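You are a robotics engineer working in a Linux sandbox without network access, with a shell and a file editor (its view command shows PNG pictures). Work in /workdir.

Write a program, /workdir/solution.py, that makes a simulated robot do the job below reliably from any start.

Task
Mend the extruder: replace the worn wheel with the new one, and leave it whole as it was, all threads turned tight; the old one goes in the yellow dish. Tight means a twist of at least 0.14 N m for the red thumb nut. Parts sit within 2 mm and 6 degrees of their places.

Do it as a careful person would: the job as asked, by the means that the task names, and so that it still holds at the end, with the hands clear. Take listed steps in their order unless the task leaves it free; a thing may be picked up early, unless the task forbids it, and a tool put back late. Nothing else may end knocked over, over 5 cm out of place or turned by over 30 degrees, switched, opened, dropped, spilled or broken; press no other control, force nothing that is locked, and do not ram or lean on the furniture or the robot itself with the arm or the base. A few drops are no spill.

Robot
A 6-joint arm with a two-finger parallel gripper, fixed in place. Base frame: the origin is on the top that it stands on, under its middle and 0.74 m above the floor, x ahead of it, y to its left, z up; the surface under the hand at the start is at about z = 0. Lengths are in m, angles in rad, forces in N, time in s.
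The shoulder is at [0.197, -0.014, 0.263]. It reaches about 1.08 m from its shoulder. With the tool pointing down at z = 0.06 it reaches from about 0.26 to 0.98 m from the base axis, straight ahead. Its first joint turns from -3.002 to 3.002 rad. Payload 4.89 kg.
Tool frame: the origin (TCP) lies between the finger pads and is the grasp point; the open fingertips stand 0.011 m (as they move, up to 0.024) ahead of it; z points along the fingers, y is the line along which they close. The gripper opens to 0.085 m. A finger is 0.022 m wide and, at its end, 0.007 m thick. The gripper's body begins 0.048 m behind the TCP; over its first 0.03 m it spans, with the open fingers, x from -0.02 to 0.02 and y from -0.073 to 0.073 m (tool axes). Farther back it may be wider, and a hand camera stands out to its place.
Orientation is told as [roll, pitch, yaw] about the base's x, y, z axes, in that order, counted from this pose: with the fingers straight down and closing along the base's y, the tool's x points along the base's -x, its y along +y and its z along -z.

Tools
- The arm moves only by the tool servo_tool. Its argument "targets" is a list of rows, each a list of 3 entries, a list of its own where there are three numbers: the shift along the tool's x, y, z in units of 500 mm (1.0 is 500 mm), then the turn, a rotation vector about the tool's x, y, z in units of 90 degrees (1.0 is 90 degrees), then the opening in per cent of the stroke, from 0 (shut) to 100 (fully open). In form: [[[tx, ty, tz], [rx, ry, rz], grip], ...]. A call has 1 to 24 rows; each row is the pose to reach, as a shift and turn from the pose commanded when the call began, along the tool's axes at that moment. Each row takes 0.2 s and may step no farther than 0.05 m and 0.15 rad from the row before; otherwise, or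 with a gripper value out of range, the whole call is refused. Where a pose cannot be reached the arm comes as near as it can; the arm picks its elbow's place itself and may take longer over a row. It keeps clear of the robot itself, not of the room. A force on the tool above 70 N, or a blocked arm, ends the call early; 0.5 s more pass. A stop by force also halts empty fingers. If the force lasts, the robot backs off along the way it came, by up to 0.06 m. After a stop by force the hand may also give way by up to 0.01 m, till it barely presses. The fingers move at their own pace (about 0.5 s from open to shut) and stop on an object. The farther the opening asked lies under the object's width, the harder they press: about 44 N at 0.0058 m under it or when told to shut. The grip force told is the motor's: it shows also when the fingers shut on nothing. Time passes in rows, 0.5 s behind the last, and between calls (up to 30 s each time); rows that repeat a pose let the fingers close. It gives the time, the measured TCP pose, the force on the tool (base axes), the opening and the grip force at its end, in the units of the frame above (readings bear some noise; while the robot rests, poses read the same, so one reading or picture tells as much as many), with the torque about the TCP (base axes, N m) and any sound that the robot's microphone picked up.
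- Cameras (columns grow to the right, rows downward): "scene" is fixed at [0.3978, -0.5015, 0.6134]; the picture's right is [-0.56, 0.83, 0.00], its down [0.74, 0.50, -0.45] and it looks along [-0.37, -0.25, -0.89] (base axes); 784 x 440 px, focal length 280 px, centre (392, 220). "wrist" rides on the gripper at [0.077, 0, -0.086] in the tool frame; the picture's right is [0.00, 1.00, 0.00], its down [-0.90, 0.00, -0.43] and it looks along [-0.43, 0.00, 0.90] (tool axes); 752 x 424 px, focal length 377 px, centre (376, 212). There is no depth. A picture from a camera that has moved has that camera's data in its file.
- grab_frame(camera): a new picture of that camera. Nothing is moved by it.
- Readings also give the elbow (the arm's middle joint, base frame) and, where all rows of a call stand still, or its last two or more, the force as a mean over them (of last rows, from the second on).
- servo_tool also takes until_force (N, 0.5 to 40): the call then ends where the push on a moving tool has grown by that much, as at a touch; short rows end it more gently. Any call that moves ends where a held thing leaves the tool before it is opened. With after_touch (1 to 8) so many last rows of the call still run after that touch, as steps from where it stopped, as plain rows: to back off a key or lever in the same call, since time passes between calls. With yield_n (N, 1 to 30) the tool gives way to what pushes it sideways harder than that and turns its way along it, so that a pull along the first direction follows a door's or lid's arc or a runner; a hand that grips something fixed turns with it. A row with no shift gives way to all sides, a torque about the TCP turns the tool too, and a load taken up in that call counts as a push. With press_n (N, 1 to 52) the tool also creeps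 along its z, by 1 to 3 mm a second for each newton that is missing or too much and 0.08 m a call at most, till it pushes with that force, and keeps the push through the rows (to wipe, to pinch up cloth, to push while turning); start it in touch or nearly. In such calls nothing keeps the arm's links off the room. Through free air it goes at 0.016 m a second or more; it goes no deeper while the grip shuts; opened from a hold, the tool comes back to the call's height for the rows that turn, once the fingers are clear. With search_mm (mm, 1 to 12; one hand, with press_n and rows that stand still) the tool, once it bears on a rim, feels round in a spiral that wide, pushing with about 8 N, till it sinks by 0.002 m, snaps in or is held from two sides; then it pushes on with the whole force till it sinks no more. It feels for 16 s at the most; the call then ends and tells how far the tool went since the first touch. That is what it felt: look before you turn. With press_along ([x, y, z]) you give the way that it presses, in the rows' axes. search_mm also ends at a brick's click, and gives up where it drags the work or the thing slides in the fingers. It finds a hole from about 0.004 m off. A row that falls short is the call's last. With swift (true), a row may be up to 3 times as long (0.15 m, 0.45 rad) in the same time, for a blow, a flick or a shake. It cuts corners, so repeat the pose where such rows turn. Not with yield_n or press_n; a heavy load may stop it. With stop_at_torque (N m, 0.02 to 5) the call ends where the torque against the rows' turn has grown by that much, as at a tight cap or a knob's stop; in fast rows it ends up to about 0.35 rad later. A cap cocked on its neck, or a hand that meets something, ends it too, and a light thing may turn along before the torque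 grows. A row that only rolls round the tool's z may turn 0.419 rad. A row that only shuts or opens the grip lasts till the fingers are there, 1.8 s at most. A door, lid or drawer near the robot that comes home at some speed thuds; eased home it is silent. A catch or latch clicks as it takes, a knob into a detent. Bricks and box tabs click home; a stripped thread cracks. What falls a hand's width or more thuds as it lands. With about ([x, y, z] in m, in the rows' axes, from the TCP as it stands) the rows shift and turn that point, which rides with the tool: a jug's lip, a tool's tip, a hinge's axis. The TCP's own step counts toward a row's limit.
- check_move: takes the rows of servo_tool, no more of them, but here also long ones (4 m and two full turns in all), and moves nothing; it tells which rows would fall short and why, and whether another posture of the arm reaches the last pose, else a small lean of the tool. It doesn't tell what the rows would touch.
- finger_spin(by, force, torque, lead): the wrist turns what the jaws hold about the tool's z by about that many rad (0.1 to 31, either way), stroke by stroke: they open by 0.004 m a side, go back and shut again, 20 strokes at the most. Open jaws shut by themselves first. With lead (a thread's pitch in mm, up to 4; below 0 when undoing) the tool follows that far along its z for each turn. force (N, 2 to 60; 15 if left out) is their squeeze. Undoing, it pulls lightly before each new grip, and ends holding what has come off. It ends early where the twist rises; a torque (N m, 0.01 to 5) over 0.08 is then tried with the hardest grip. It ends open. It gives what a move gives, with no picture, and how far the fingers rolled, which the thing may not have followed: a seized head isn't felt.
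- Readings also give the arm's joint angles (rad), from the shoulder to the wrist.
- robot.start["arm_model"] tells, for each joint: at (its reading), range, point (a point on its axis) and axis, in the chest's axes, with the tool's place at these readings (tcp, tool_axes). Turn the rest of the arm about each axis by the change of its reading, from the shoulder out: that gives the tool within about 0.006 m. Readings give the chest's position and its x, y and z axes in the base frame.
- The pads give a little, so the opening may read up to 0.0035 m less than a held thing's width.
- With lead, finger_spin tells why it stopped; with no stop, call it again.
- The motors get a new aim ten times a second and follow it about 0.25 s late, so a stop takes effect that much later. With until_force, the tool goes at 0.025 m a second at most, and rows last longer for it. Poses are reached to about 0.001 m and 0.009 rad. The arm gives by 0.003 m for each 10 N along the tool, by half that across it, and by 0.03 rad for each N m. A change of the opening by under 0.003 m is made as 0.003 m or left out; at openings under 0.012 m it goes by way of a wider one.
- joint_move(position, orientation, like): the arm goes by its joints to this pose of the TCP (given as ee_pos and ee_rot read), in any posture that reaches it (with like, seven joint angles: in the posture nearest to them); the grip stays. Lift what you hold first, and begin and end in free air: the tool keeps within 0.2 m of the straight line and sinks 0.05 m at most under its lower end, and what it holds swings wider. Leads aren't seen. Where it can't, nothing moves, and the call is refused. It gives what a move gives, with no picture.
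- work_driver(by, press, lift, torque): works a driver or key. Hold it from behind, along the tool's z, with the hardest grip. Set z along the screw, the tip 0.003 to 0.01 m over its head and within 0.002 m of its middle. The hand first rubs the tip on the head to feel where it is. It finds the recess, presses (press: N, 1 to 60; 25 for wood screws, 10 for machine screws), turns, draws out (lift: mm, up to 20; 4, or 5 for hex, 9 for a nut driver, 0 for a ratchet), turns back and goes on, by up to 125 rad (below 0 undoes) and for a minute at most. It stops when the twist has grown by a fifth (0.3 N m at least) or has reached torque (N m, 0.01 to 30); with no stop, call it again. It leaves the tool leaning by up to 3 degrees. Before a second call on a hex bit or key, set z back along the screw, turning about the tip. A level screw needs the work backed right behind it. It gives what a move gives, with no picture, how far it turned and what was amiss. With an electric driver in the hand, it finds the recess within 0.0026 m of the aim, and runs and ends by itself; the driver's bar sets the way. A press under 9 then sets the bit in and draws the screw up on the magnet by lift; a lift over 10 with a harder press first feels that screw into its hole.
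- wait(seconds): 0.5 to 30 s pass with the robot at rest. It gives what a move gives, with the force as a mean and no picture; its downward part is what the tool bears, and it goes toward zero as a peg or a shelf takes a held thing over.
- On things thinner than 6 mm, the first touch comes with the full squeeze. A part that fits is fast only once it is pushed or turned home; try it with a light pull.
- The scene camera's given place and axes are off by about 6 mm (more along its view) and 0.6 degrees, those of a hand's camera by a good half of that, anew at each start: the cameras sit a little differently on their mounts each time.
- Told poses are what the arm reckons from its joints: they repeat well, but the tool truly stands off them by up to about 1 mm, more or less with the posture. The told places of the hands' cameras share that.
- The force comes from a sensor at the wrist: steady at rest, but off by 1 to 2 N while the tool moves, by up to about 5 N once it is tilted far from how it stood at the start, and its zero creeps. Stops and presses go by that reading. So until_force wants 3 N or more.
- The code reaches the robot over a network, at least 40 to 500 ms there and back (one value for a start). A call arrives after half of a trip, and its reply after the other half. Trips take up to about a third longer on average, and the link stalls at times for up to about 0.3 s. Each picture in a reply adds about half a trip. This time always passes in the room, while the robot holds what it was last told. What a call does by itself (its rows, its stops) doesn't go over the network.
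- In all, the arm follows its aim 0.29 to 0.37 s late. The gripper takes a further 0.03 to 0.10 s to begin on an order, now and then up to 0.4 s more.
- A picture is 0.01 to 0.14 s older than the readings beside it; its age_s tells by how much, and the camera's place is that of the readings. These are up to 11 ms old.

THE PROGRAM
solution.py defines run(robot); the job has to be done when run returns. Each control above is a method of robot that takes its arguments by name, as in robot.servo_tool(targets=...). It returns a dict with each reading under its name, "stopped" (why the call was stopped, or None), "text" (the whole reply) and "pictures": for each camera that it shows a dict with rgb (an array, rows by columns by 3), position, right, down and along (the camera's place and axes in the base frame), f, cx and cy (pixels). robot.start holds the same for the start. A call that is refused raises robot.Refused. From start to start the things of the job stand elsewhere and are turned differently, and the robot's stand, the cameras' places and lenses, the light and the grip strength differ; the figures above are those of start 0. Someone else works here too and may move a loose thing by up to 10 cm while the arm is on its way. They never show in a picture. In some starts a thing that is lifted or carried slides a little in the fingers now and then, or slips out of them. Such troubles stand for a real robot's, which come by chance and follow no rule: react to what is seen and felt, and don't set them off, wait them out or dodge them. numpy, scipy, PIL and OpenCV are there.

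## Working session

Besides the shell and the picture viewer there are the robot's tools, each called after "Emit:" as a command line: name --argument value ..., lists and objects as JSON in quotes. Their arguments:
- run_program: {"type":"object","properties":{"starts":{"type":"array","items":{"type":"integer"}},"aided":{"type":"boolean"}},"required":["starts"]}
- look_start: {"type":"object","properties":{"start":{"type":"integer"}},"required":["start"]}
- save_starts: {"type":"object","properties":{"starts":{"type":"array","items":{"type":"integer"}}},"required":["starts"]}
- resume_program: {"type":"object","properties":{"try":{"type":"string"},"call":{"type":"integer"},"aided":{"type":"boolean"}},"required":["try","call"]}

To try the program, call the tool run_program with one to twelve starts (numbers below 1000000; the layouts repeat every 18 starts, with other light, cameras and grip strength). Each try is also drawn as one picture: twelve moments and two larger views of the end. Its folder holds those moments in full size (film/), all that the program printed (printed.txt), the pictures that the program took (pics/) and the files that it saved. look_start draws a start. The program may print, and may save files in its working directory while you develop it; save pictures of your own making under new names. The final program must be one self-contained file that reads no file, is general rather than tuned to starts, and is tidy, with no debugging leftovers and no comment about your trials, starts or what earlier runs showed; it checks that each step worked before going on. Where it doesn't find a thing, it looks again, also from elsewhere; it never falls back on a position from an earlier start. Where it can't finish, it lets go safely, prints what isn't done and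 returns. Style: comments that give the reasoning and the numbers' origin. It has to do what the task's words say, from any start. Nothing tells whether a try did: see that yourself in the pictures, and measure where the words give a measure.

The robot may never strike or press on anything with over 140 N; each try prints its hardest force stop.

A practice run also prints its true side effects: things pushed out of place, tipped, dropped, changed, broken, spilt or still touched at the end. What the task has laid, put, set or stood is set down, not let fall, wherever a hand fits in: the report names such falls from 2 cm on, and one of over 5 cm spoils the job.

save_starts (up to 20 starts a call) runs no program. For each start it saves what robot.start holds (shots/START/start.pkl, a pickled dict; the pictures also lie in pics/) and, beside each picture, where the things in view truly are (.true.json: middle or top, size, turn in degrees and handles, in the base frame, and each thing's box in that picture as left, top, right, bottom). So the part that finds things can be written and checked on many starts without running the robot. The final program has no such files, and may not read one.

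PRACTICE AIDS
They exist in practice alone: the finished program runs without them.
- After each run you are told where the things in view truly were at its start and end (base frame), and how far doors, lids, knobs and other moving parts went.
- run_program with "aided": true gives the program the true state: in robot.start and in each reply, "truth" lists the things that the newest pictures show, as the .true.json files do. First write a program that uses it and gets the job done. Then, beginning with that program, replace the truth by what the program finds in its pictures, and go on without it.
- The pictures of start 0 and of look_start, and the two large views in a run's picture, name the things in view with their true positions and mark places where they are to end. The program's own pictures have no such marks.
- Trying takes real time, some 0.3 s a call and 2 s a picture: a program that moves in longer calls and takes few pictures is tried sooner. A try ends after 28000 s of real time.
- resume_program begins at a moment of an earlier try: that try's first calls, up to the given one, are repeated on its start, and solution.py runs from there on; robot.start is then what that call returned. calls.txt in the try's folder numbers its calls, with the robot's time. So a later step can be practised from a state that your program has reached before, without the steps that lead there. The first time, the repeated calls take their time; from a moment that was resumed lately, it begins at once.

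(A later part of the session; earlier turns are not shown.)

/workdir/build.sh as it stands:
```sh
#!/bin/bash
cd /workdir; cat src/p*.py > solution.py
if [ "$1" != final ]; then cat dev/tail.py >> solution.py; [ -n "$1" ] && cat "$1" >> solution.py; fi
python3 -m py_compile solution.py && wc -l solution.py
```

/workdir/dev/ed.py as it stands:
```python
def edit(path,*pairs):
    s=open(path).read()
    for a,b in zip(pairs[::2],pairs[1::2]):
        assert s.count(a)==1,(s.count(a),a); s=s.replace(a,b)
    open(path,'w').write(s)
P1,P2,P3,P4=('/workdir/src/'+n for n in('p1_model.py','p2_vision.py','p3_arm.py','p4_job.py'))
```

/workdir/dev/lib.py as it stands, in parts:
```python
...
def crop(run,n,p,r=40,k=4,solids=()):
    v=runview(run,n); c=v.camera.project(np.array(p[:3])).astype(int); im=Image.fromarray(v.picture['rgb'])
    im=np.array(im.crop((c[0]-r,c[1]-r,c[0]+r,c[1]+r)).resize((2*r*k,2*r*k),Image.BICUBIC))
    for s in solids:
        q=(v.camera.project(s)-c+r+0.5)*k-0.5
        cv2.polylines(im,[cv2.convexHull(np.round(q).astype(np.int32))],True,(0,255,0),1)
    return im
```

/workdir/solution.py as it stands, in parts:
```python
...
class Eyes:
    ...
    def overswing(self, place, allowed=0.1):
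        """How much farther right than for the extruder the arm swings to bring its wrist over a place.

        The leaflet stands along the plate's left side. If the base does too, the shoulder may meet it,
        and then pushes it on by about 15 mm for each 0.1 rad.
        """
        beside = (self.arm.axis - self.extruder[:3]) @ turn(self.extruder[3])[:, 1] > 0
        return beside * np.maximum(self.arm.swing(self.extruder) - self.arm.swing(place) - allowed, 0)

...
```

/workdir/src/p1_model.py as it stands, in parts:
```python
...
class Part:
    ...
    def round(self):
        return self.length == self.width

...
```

```bash
cd /workdir && python3 - <<'E'
import glob,re,numpy as np
for r in sorted(glob.glob('runs/050_*')):
    cur=None; wheel=None; tq=[]; lean=0; ex=None
    for l in open(r+'/log.txt'):
        m=re.match(r'\s*> put_on (.*)',l)
        if m: cur=m[1].strip()
        m=re.match(r'\s*extruder \[([^\]]*)\]',l)
        if m: ex=np.array(m[1].split(),float)
        m=re.match(r'\s*< on_pin \[([^\]]*)\]',l)
        if m and cur=='new wheel': p=np.array(m[1].split(),float); wheel=(np.hypot(*(p-ex)[:2])*1000,(p[2]-ex[2]-0.0635)*1000)
        if 'finge' in l and "'torque'" in l and 'torque asked' in l: tq.append(cur[0])
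        m=re.search(r'leant on something, up to (\d+)',l)
        if m: lean=max(lean,int(m[1]))
    print(r[9:],'wheel off axis %.1f mm, height %+.1f mm'%wheel,'| torque stops',''.join(tq),'| arm press',lean,'N')
E
cat > /tmp/e.py <<'E'
exec(open('/workdir/dev/ed.py').read())
edit(P4,"""        The leaflet stands along the plate's left side. If the base does too, the shoulder may meet it,
        and then pushes it on by about 15 mm for each 0.1 rad.
""","""        The leaflet stands along the plate's left side. If the base does too, the shoulder may meet it,
        and, being 0.14 m from the first joint, then pushes it on by 14 mm for each 0.1 rad.
""")
E
python3 /tmp/e.py; ./build.sh final; awk 'length>120' solution.py; python3 -m pyflakes solution.py 2>&1 | head; grep -n -i "trial\b\|start [0-9]\|starts\b\|debug\|open(\|pickle\|truth\|earlier\|runs\b" solution.py | cut -c1-150; python3 - <<'E'
import ast,re
src=open('/workdir/solution.py').read(); t=ast.parse(src)
names=[n.name for n in ast.walk(t) if isinstance(n,(ast.FunctionDef,ast.ClassDef))]+[x.id for n in t.body if isinstance(n,ast.Assign) for x in ast.walk(n) if isinstance(x,ast.Name) and isinstance(x.ctx,ast.Store)]
print('unused:',[n for n in names if len(re.findall(r'\b'+n+r'\b',src))<2])
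E
```

```text
start101 wheel off axis 0.3 mm, height +0.2 mm | torque stops nfn | arm press 0 N
start102 wheel off axis 0.4 mm, height +0.1 mm | torque stops nfn | arm press 0 N
start103 wheel off axis 0.6 mm, height +0.2 mm | torque stops nfn | arm press 0 N
start104 wheel off axis 0.4 mm, height +0.2 mm | torque stops nfn | arm press 0 N
start105 wheel off axis 0.3 mm, height +0.2 mm | torque stops nfn | arm press 0 N
start106 wheel off axis 0.4 mm, height +0.1 mm | torque stops nfn | arm press 0 N
start107 wheel off axis 0.3 mm, height -0.1 mm | torque stops nfn | arm press 0 N
start109 wheel off axis 0.5 mm, height +1.1 mm | torque stops nfn | arm press 0 N
start110 wheel off axis 0.2 mm, height +0.8 mm | torque stops nfn | arm press 8 N
start111 wheel off axis 0.5 mm, height -0.2 mm | torque stops nfn | arm press 0 N
start113 wheel off axis 0.0 mm, height +1.5 mm | torque stops nfn | arm press 0 N
start118 wheel off axis 0.3 mm, height +0.5 mm | torque stops nfn | arm press 5 N
1563 solution.py
python3.13: No module named pyflakes
317:    def misses(trial):
318:        items = scene(guess + trial @ scale)
322:    def residuals(trial):
324:        miss = np.concatenate(misses(trial)) / (reach / 4)
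325:        return np.r_[np.sign(miss) * np.sqrt(np.log1p(miss ** 2) * weight) * reach / 4, trial * stiffness]
1149:        starts = [self.in_hand + [0, 0, dz, 0, lean] for dz in (0, -0.004, 0.004) for lean in (0, -0.3, 0.3)]
1151:        pose, match = max((self.fit_held(view, start, slid=True) for start in starts),
1313:        return sum(apart(place, earlier) < 0.008 for earlier in self.tried_at)
1432:    """The steps. Each may be begun again after a setback, since it starts from what it sees."""
unused: ['run']
```

```bash
cd /workdir && python3 - <<'E'
import glob,re
for r in sorted(glob.glob('runs/049_*')):
    cur=None; seen=None; true=None
    for l in open(r+'/log.txt'):
        m=re.match(r'\s*> put_on (.*)',l)
        if m: cur=m[1].strip()
        m=re.match(r'\s*< on_pin \[([^\]]*)\]',l)
        if m and cur=='new wheel': seen=m[1].split()[:3]
        m=re.search(r'w wheel (\[[^\]]*\])',l)
        if m and cur in('new wheel','cover'): true=m[1]
    print(r[9:],'seen',seen,'true',true)
E
cp solution.py old/solution_final_v6.py; tail -32 solution.py
```

```text
start59 seen ['0.3890', '-0.2997', '0.0719'] true [0.39, -0.3, 0.073]
start63 seen ['0.5224', '0.1698', '0.0724'] true [0.523, 0.17, 0.073]
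start64 seen ['0.5222', '0.0981', '0.0723'] true [0.523, 0.099, 0.073]
start68 seen ['0.5231', '0.1691', '0.0733'] true [0.523, 0.169, 0.073]
start69 seen ['0.5224', '0.0996', '0.0730'] true [0.522, 0.1, 0.073]
        """Returns whether the step was done."""
        for _ in range(TRIES):
            try:
                self.empty_hand()
                step(*args)
                return True
            except (Setback, self.robot.Refused) as setback:
                print(f'Setback: {setback}.')
        return False

    def stand_clear(self):
        """Rise and swing left, which takes the shoulder away from the leaflet."""
        self.arm.rise(SEARCH)
        angle = self.arm.bearing(self.arm.aim) + 0.4
        place = self.arm.axis + max(self.arm.distance(self.arm.aim), 0.5) * turn(angle)[:, 0]
        self.arm.sweep([place[0], place[1], SEARCH], angle)


def run(robot):
    job = Job(robot)
    to_do = job.steps()
    while to_do:
        _, step, *args = to_do[0]
        # A worn wheel that is off the shaft but astray does not hold up the mending; the last step seeks it again.
        if not job.attempt(step, *args) and (step != job.scrap or WORN_WHEEL in job.fitted):
            break
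        to_do.pop(0)
    job.attempt(job.stand_clear)
    if to_do:
        print(f'Not done: {"; ".join(step[0] for step in to_do)}.')
    else:
        print('Done: the new wheel is in, the cover is on, both nuts are tight and the worn wheel is in the dish.')
```

Emit:
run_program --starts '[216,220,222,223,224,225,226,227,230,231,221,218]'

```text
start 216: the program ran to its end; ended at 1137 s after 258 calls; force stops 0; side effects: none; picture: runs/051_start216/film.png
truly, at the start (base frame, m): new wheel middle [0.33, -0.337, 0.017], turned -132.0 degrees; extruder cover middle [0.25, -0.49, 0.087], turned -90.0 degrees; red thumb nut middle [0.25, -0.452, 0.098], turned -90.0 degrees; red thumb nut middle [0.25, -0.528, 0.098], turned -90.0 degrees; feed scrap top [0.275, -0.64, 0.013], turned -90.0 degrees
truly, at the end (base frame, m): worn wheel middle [0.276, -0.641, 0.021], turned -90.0 degrees; feed scrap top [0.275, -0.64, 0.013], turned -90.0 degrees; extruder leaflet middle [0.535, -0.438, 0.133], turned -96.0 degrees
Done: the new wheel is in, the cover is on, both nuts are tight and the worn wheel is in the dish.

start 220: the program ran to its end; ended at 1252 s after 279 calls; force stops 0; side effects: none; picture: runs/051_start220/film.png
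truly, at the start (base frame, m): new wheel middle [0.301, -0.333, 0.017], turned 151.0 degrees; extruder cover middle [0.25, -0.49, 0.087], turned -90.0 degrees; red thumb nut middle [0.25, -0.452, 0.098], turned -90.0 degrees; red thumb nut middle [0.25, -0.528, 0.098], turned -90.0 degrees; feed scrap top [0.275, -0.64, 0.013], turned -90.0 degrees; extruder leaflet middle [0.537, -0.454, 0.133], turned -86.0 degrees; extruder middle [0.25, -0.49, 0.056], turned -90.0 degrees; repair jig plate middle [0.265, -0.49, 0.01], turned -90.0 degrees; yellow dish middle [0.275, -0.64, 0.02], turned -90.0 degrees
truly, at the end (base frame, m): extruder cover middle [0.25, -0.491, 0.087], turned -89.0 degrees; red thumb nut middle [0.25, -0.452, 0.098], turned -119.0 degrees; red thumb nut middle [0.251, -0.528, 0.098], turned -116.0 degrees; worn wheel middle [0.275, -0.64, 0.021], turned -90.0 degrees; feed scrap top [0.275, -0.64, 0.013], turned -90.0 degrees; extruder leaflet middle [0.537, -0.454, 0.133], turned -86.0 degrees
Setback: the fingers missed the far thumb nut.
Done: the new wheel is in, the cover is on, both nuts are tight and the worn wheel is in the dish.

start 222: the program ran to its end; ended at 1188 s after 277 calls; force stops 0; side effects: none; picture: runs/051_start222/film.png
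truly, at the start (base frame, m): new wheel middle [0.318, -0.317, 0.017], turned 94.0 degrees; extruder cover middle [0.25, -0.49, 0.087], turned -90.0 degrees; red thumb nut middle [0.25, -0.452, 0.098], turned -90.0 degrees; red thumb nut middle [0.25, -0.528, 0.098], turned -90.0 degrees; feed scrap top [0.304, -0.607, 0.013], turned 96.0 degrees; extruder middle [0.25, -0.49, 0.056], turned -90.0 degrees; repair jig plate middle [0.265, -0.49, 0.01], turned -90.0 degrees; yellow dish middle [0.304, -0.607, 0.02], turned 96.0 degrees; extruder leaflet middle [0.532, -0.495, 0.133], turned -81.0 degrees
truly, at the end (base frame, m): extruder cover middle [0.25, -0.49, 0.087], turned -91.0 degrees; red thumb nut middle [0.251, -0.452, 0.098], turned -119.0 degrees; red thumb nut middle [0.25, -0.528, 0.098], turned -106.0 degrees; worn wheel middle [0.304, -0.608, 0.021], turned -90.0 degrees; feed scrap top [0.304, -0.607, 0.013], turned 96.0 degrees; extruder leaflet middle [0.532, -0.495, 0.133], turned -81.0 degrees
Setback: the fingers missed the cover.
Done: the new wheel is in, the cover is on, both nuts are tight and the worn wheel is in the dish.

start 223: the program ran to its end; ended at 1187 s after 279 calls; force stops 0; side effects: none; picture: runs/051_start223/film.png
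truly, at the start (base frame, m): new wheel middle [0.324, -0.367, 0.017], turned 92.0 degrees; extruder cover middle [0.25, -0.49, 0.087], turned -90.0 degrees; red thumb nut middle [0.25, -0.452, 0.098], turned -90.0 degrees; red thumb nut middle [0.25, -0.528, 0.098], turned -90.0 degrees; feed scrap top [0.283, -0.609, 0.013], turned -5.0 degrees
truly, at the end (base frame, m): extruder cover middle [0.251, -0.489, 0.087], turned -91.0 degrees; red thumb nut middle [0.251, -0.452, 0.098], turned -117.0 degrees; red thumb nut middle [0.249, -0.528, 0.098], turned -118.0 degrees; worn wheel middle [0.283, -0.608, 0.021], turned -91.0 degrees; feed scrap top [0.283, -0.609, 0.013], turned -5.0 degrees; extruder leaflet middle [0.539, -0.554, 0.133], turned -94.0 degrees
Setback: something is in the way of the fingers at the cover.
Done: the new wheel is in, the cover is on, both nuts are tight and the worn wheel is in the dish.

start 224: the program ran to its end; ended at 1218 s after 288 calls; force stops 0; side effects: none; picture: runs/051_start224/film.png
truly, at the start (base frame, m): new wheel middle [0.545, 0.233, 0.017], turned -13.0 degrees; extruder cover middle [0.559, 0.134, 0.087], turned 45.0 degrees; red thumb nut middle [0.532, 0.107, 0.098], turned 45.0 degrees; red thumb nut middle [0.585, 0.161, 0.098], turned 45.0 degrees; feed scrap top [0.647, 0.258, 0.013], turned 45.0 degrees; extruder leaflet middle [0.421, 0.389, 0.133], turned 48.0 degrees; extruder middle [0.559, 0.134, 0.056], turned 45.0 degrees; repair jig plate middle [0.548, 0.145, 0.01], turned 45.0 degrees; yellow dish middle [0.647, 0.258, 0.02], turned 45.0 degrees
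truly, at the end (base frame, m): extruder cover middle [0.559, 0.133, 0.087], turned 45.0 degrees; red thumb nut middle [0.532, 0.107, 0.098], turned 87.0 degrees; red thumb nut middle [0.586, 0.161, 0.098], turned -89.0 degrees; worn wheel middle [0.646, 0.258, 0.021], turned 45.0 degrees; feed scrap top [0.647, 0.258, 0.013], turned 45.0 degrees; extruder leaflet middle [0.421, 0.389, 0.133], turned 48.0 degrees
Done: the new wheel is in, the cover is on, both nuts are tight and the worn wheel is in the dish.

start 225: the program ran to its end; ended at 1354 s after 354 calls; force stops 0; side effects: none; picture: runs/051_start225/film.png
truly, at the start (base frame, m): new wheel middle [0.385, 0.045, 0.017], turned 18.0 degrees; extruder cover middle [0.523, 0.17, 0.087], turned 45.0 degrees; red thumb nut middle [0.496, 0.143, 0.098], turned 45.0 degrees; red thumb nut middle [0.55, 0.197, 0.098], turned 45.0 degrees; feed scrap top [0.612, 0.293, 0.013], turned 45.0 degrees; extruder middle [0.523, 0.17, 0.056], turned 45.0 degrees; yellow dish middle [0.612, 0.293, 0.02], turned 45.0 degrees; repair jig plate middle [0.513, 0.18, 0.01], turned 45.0 degrees; extruder leaflet middle [0.303, 0.361, 0.133], turned 39.0 degrees
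truly, at the end (base frame, m): extruder cover middle [0.524, 0.17, 0.087], turned -136.0 degrees; red thumb nut middle [0.496, 0.143, 0.098], turned 18.0 degrees; red thumb nut middle [0.551, 0.196, 0.098], turned 20.0 degrees; worn wheel middle [0.612, 0.293, 0.021], turned 45.0 degrees; feed scrap top [0.612, 0.293, 0.013], turned 45.0 degrees; extruder leaflet middle [0.303, 0.361, 0.133], turned 39.0 degrees
Setback: the fingers missed the cover.
Done: the new wheel is in, the cover is on, both nuts are tight and the worn wheel is in the dish.

start 226: the program ran to its end; ended at 1140 s after 263 calls; force stops 0; side effects: none; picture: runs/051_start226/film.png
truly, at the start (base frame, m): new wheel middle [0.52, 0.209, 0.017], turned -135.0 degrees; extruder cover middle [0.523, 0.099, 0.087], turned 45.0 degrees; red thumb nut middle [0.496, 0.072, 0.098], turned 45.0 degrees; red thumb nut middle [0.55, 0.126, 0.098], turned 45.0 degrees; feed scrap top [0.612, 0.223, 0.013], turned 45.0 degrees; yellow dish middle [0.612, 0.223, 0.02], turned 45.0 degrees; extruder middle [0.523, 0.099, 0.056], turned 45.0 degrees; extruder leaflet middle [0.308, 0.27, 0.133], turned 50.0 degrees; repair jig plate middle [0.513, 0.11, 0.01], turned 45.0 degrees
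truly, at the end (base frame, m): extruder cover middle [0.524, 0.099, 0.087], turned 46.0 degrees; red thumb nut middle [0.497, 0.072, 0.098], turned 15.0 degrees; red thumb nut middle [0.55, 0.126, 0.098], turned 23.0 degrees; worn wheel middle [0.612, 0.223, 0.021], turned 45.0 degrees; feed scrap top [0.612, 0.223, 0.013], turned 45.0 degrees; extruder leaflet middle [0.336, 0.282, 0.133], turned 51.0 degrees
Done: the new wheel is in, the cover is on, both nuts are tight and the worn wheel is in the dish.

start 227: the program ran to its end; ended at 1139 s after 261 calls; force stops 0; side effects: none; picture: runs/051_start227/film.png
truly, at the start (base frame, m): new wheel middle [0.4, 0.141, 0.017], turned 160.0 degrees; extruder cover middle [0.559, 0.134, 0.087], turned 45.0 degrees; red thumb nut middle [0.532, 0.107, 0.098], turned 45.0 degrees; red thumb nut middle [0.585, 0.161, 0.098], turned 45.0 degrees; feed scrap top [0.647, 0.258, 0.013], turned 45.0 degrees; extruder middle [0.559, 0.134, 0.056], turned 45.0 degrees; extruder leaflet middle [0.414, 0.38, 0.133], turned 42.0 degrees; repair jig plate middle [0.548, 0.145, 0.01], turned 45.0 degrees; yellow dish middle [0.647, 0.258, 0.02], turned 45.0 degrees
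truly, at the end (base frame, m): extruder cover middle [0.559, 0.135, 0.087], turned 45.0 degrees; red thumb nut middle [0.532, 0.108, 0.098], turned 19.0 degrees; red thumb nut middle [0.586, 0.161, 0.098], turned -78.0 degrees; worn wheel middle [0.647, 0.257, 0.021], turned 45.0 degrees; feed scrap top [0.647, 0.258, 0.013], turned 45.0 degrees; extruder leaflet middle [0.414, 0.38, 0.133], turned 42.0 degrees
Done: the new wheel is in, the cover is on, both nuts are tight and the worn wheel is in the dish.

start 230: the program ran to its end; ended at 1219 s after 264 calls; force stops 0; side effects: none; picture: runs/051_start230/film.png
truly, at the start (base frame, m): new wheel middle [0.347, 0.141, 0.017], turned -1.0 degrees; extruder cover middle [0.523, 0.17, 0.087], turned 45.0 degrees; red thumb nut middle [0.496, 0.143, 0.098], turned 45.0 degrees; red thumb nut middle [0.55, 0.197, 0.098], turned 45.0 degrees; feed scrap top [0.612, 0.294, 0.013], turned 45.0 degrees; extruder middle [0.523, 0.17, 0.056], turned 45.0 degrees; repair jig plate middle [0.513, 0.18, 0.01], turned 45.0 degrees; yellow dish middle [0.612, 0.294, 0.02], turned 45.0 degrees
truly, at the end (base frame, m): worn wheel middle [0.612, 0.294, 0.021], turned 45.0 degrees; feed scrap top [0.612, 0.294, 0.013], turned 45.0 degrees; extruder leaflet middle [0.377, 0.438, 0.133], turned 49.0 degrees
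Done: the new wheel is in, the cover is on, both nuts are tight and the worn wheel is in the dish.

start 231: the program ran to its end; ended at 1330 s after 315 calls; force stops 0; side effects: none; picture: runs/051_start231/film.png
truly, at the start (base frame, m): new wheel middle [0.339, 0.016, 0.017], turned -21.0 degrees; extruder cover middle [0.523, 0.099, 0.087], turned 45.0 degrees; red thumb nut middle [0.496, 0.072, 0.098], turned 45.0 degrees; red thumb nut middle [0.55, 0.126, 0.098], turned 45.0 degrees; feed scrap top [0.596, 0.212, 0.013], turned -125.0 degrees
truly, at the end (base frame, m): extruder cover middle [0.524, 0.099, 0.087], turned 44.0 degrees; red thumb nut middle [0.496, 0.073, 0.098], turned 17.0 degrees; red thumb nut middle [0.551, 0.126, 0.098], turned 21.0 degrees; worn wheel middle [0.596, 0.211, 0.021], turned 45.0 degrees; feed scrap top [0.596, 0.212, 0.013], turned -125.0 degrees; extruder leaflet middle [0.331, 0.343, 0.133], turned 43.0 degrees
Setback: the fingers missed the near thumb nut.
Done: the new wheel is in, the cover is on, both nuts are tight and the worn wheel is in the dish.

start 221: the program ran to its end; ended at 1184 s after 300 calls; force stops 0; side effects: none; picture: runs/051_start221/film.png
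truly, at the start (base frame, m): new wheel middle [0.261, -0.21, 0.017], turned -12.0 degrees; extruder cover middle [0.39, -0.3, 0.087], turned 0.0 degrees; red thumb nut middle [0.352, -0.3, 0.098], turned 0.0 degrees; red thumb nut middle [0.428, -0.3, 0.098], turned 0.0 degrees; feed scrap top [0.338, -0.197, 0.013], turned 161.0 degrees; extruder leaflet middle [0.372, -0.012, 0.133], turned 6.0 degrees; yellow dish middle [0.338, -0.197, 0.02], turned 161.0 degrees; extruder middle [0.39, -0.3, 0.056], turned 0.0 degrees; repair jig plate middle [0.39, -0.285, 0.01], turned 0.0 degrees
truly, at the end (base frame, m): extruder cover middle [0.39, -0.3, 0.087], turned 0.0 degrees; red thumb nut middle [0.352, -0.3, 0.098], turned 109.0 degrees; red thumb nut middle [0.428, -0.3, 0.098], turned -18.0 degrees; worn wheel middle [0.338, -0.197, 0.021], turned 0.0 degrees; feed scrap top [0.338, -0.197, 0.013], turned 161.0 degrees; extruder leaflet middle [0.383, -0.039, 0.133], turned 8.0 degrees
Done: the new wheel is in, the cover is on, both nuts are tight and the worn wheel is in the dish.

start 218: the program ran to its end; ended at 1211 s after 291 calls; force stops 0; side effects: none; picture: runs/051_start218/film.png
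truly, at the start (base frame, m): new wheel middle [0.464, 0.163, 0.017], turned -125.0 degrees; extruder cover middle [0.523, 0.099, 0.087], turned 45.0 degrees; red thumb nut middle [0.496, 0.072, 0.098], turned 45.0 degrees; red thumb nut middle [0.55, 0.126, 0.098], turned 45.0 degrees; worn wheel middle [0.523, 0.099, 0.073], turned 45.0 degrees; feed scrap top [0.612, 0.223, 0.013], turned 45.0 degrees; extruder leaflet middle [0.317, 0.287, 0.133], turned 45.0 degrees
truly, at the end (base frame, m): extruder cover middle [0.524, 0.099, 0.087], turned 44.0 degrees; red thumb nut middle [0.496, 0.073, 0.098], turned 17.0 degrees; red thumb nut middle [0.551, 0.125, 0.098], turned 3.0 degrees; worn wheel middle [0.611, 0.223, 0.021], turned 45.0 degrees; feed scrap top [0.612, 0.223, 0.013], turned 45.0 degrees; extruder leaflet middle [0.332, 0.295, 0.133], turned 45.0 degrees
Setback: a part slipped out of the fingers.
Done: the new wheel is in, the cover is on, both nuts are tight and the worn wheel is in the dish.
```

```bash
cd /workdir && python3 - <<'E'
from PIL import Image
import glob,json,numpy as np
def pics(r): return sorted(glob.glob(f'runs/{r}/pics/*_wrist.png'),key=lambda f:int(f.split('/')[-1].split('_')[0]))
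out=Image.new('RGB',(1200,300))
k=0
for r in ('051_start216','051_start230','051_start225'):
    fs=pics(r); print(r,len(fs),fs[-1].split('/')[-1])
    out.paste(Image.open(fs[-3]).convert('RGB').crop((176,40,576,340)),(k*400,0)); k+=1
out.save('dev/t64.png')
fs=pics('051_start225')
for f in fs[36:75]:
    try: j=json.load(open(f[:-4]+'.json'))
    except Exception: continue
    p=np.array(j['position']); r=j['right']; print(f.split('/')[-1][:3],np.round(p,2).tolist(),round(np.degrees(np.arctan2(-r[0],r[1]))),end=' | ')
E
```

```text
051_start216 70 287_wrist.png
051_start230 70 292_wrist.png
051_start225 89 385_wrist.png
157 [0.47, 0.22, 0.39] -45 | 160 [0.58, 0.12, 0.4] 135 | 168 [0.37, 0.02, 0.15] 60 | 172 [0.47, 0.24, 0.18] 45 | 178 [0.44, 0.21, 0.24] 45 | 180 [0.44, 0.32, 0.24] -45 | 188 [0.54, 0.34, 0.12] -120 | 192 [0.46, 0.11, 0.21] 45 | 199 [0.47, 0.12, 0.24] 45 | 201 [0.58, 0.12, 0.24] 136 | 204 [0.58, 0.12, 0.24] 136 | 206 [0.47, 0.11, 0.24] 45 | 208 [0.67, 0.27, 0.24] 45 | 210 [0.67, 0.38, 0.24] -45 | 220 [0.58, 0.12, 0.24] 136 | 222 [0.47, 0.11, 0.24] 45 | 225 [0.67, 0.27, 0.24] 45 | 227 [0.78, 0.27, 0.24] 135 | 229 [0.7, 0.33, 0.24] 135 | 231 [0.59, 0.33, 0.24] 45 | 234 [0.43, 0.18, 0.39] -45 | 237 [0.54, 0.07, 0.39] 135 | 240 [0.54, 0.29, 0.4] -45 | 244 [0.65, 0.19, 0.4] 135 | 258 [0.63, 0.18, 0.15] 45 | 265 [0.65, 0.19, 0.24] 45 | 267 [0.65, 0.3, 0.24] -45 | 274 [0.65, 0.19, 0.12] 46 | 278 [0.47, 0.12, 0.22] 45 | 285 [0.47, 0.12, 0.24] 45 | 287 [0.58, 0.12, 0.24] 135 | 289 [0.58, 0.12, 0.24] 135 | 292 [0.47, 0.12, 0.24] 45 | 294 [0.59, 0.15, 0.24] 45 | 296 [0.59, 0.26, 0.24] -45 | 303 [0.59, 0.26, 0.12] -44 | 307 [0.44, 0.09, 0.22] 45 | 318 [0.47, 0.12, 0.24] 45 | 320 [0.58, 0.12, 0.24] 135 | 
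```

View /workdir/dev/t64.png

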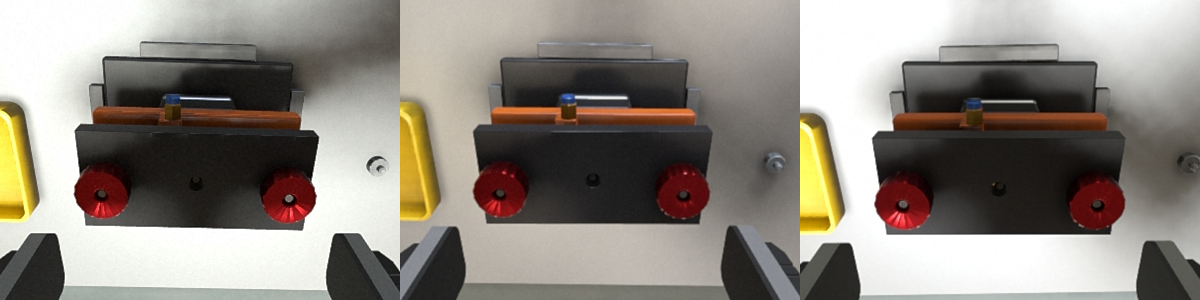

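```bash
cd /workdir && ls && cmp solution.py old/solution_final_v6.py && echo same && wc -l solution.py && ls src dev | head -120 && ls -d */ 
```

```text
__pycache__
build.sh
dev
old
pics
runs
shots
solution.py
src
start0
same
1563 solution.py
dev:
base.py
cases.txt
col.py
colstat.pk
colstat.py
colstat2.py
ctx.sh
e1.py
e2.py
e3.py
e4.py
e5.py
e6.py
e7.py
e8.py
e9.py
ed.py
f1.py
f10.py
f11.py
f12.py
f13.py
f6.py
f7.py
f8.py
f9.py
holds.py
lay.py
lean50.png
lg.sh
lib.py
lt.sh
matchstat.py
mkresume.sh
mont.py
ov.py
rails.png
resume.py
rl.sh
s57.png
sl2.py
sl_test.py
slant.py
slc.pk
sp_test.py
t.png
t1.py
t10.py
t2.py
t3.py
t4.py
t5.py
t6.py
t64.png
t7.py
t8.py
t9.py
tail.py
trouble.py
wstat.py

src:
p1_model.py
p2_vision.py
p3_arm.py
p4_job.py
__pycache__/
dev/
old/
pics/
runs/
shots/
src/
start0/
```

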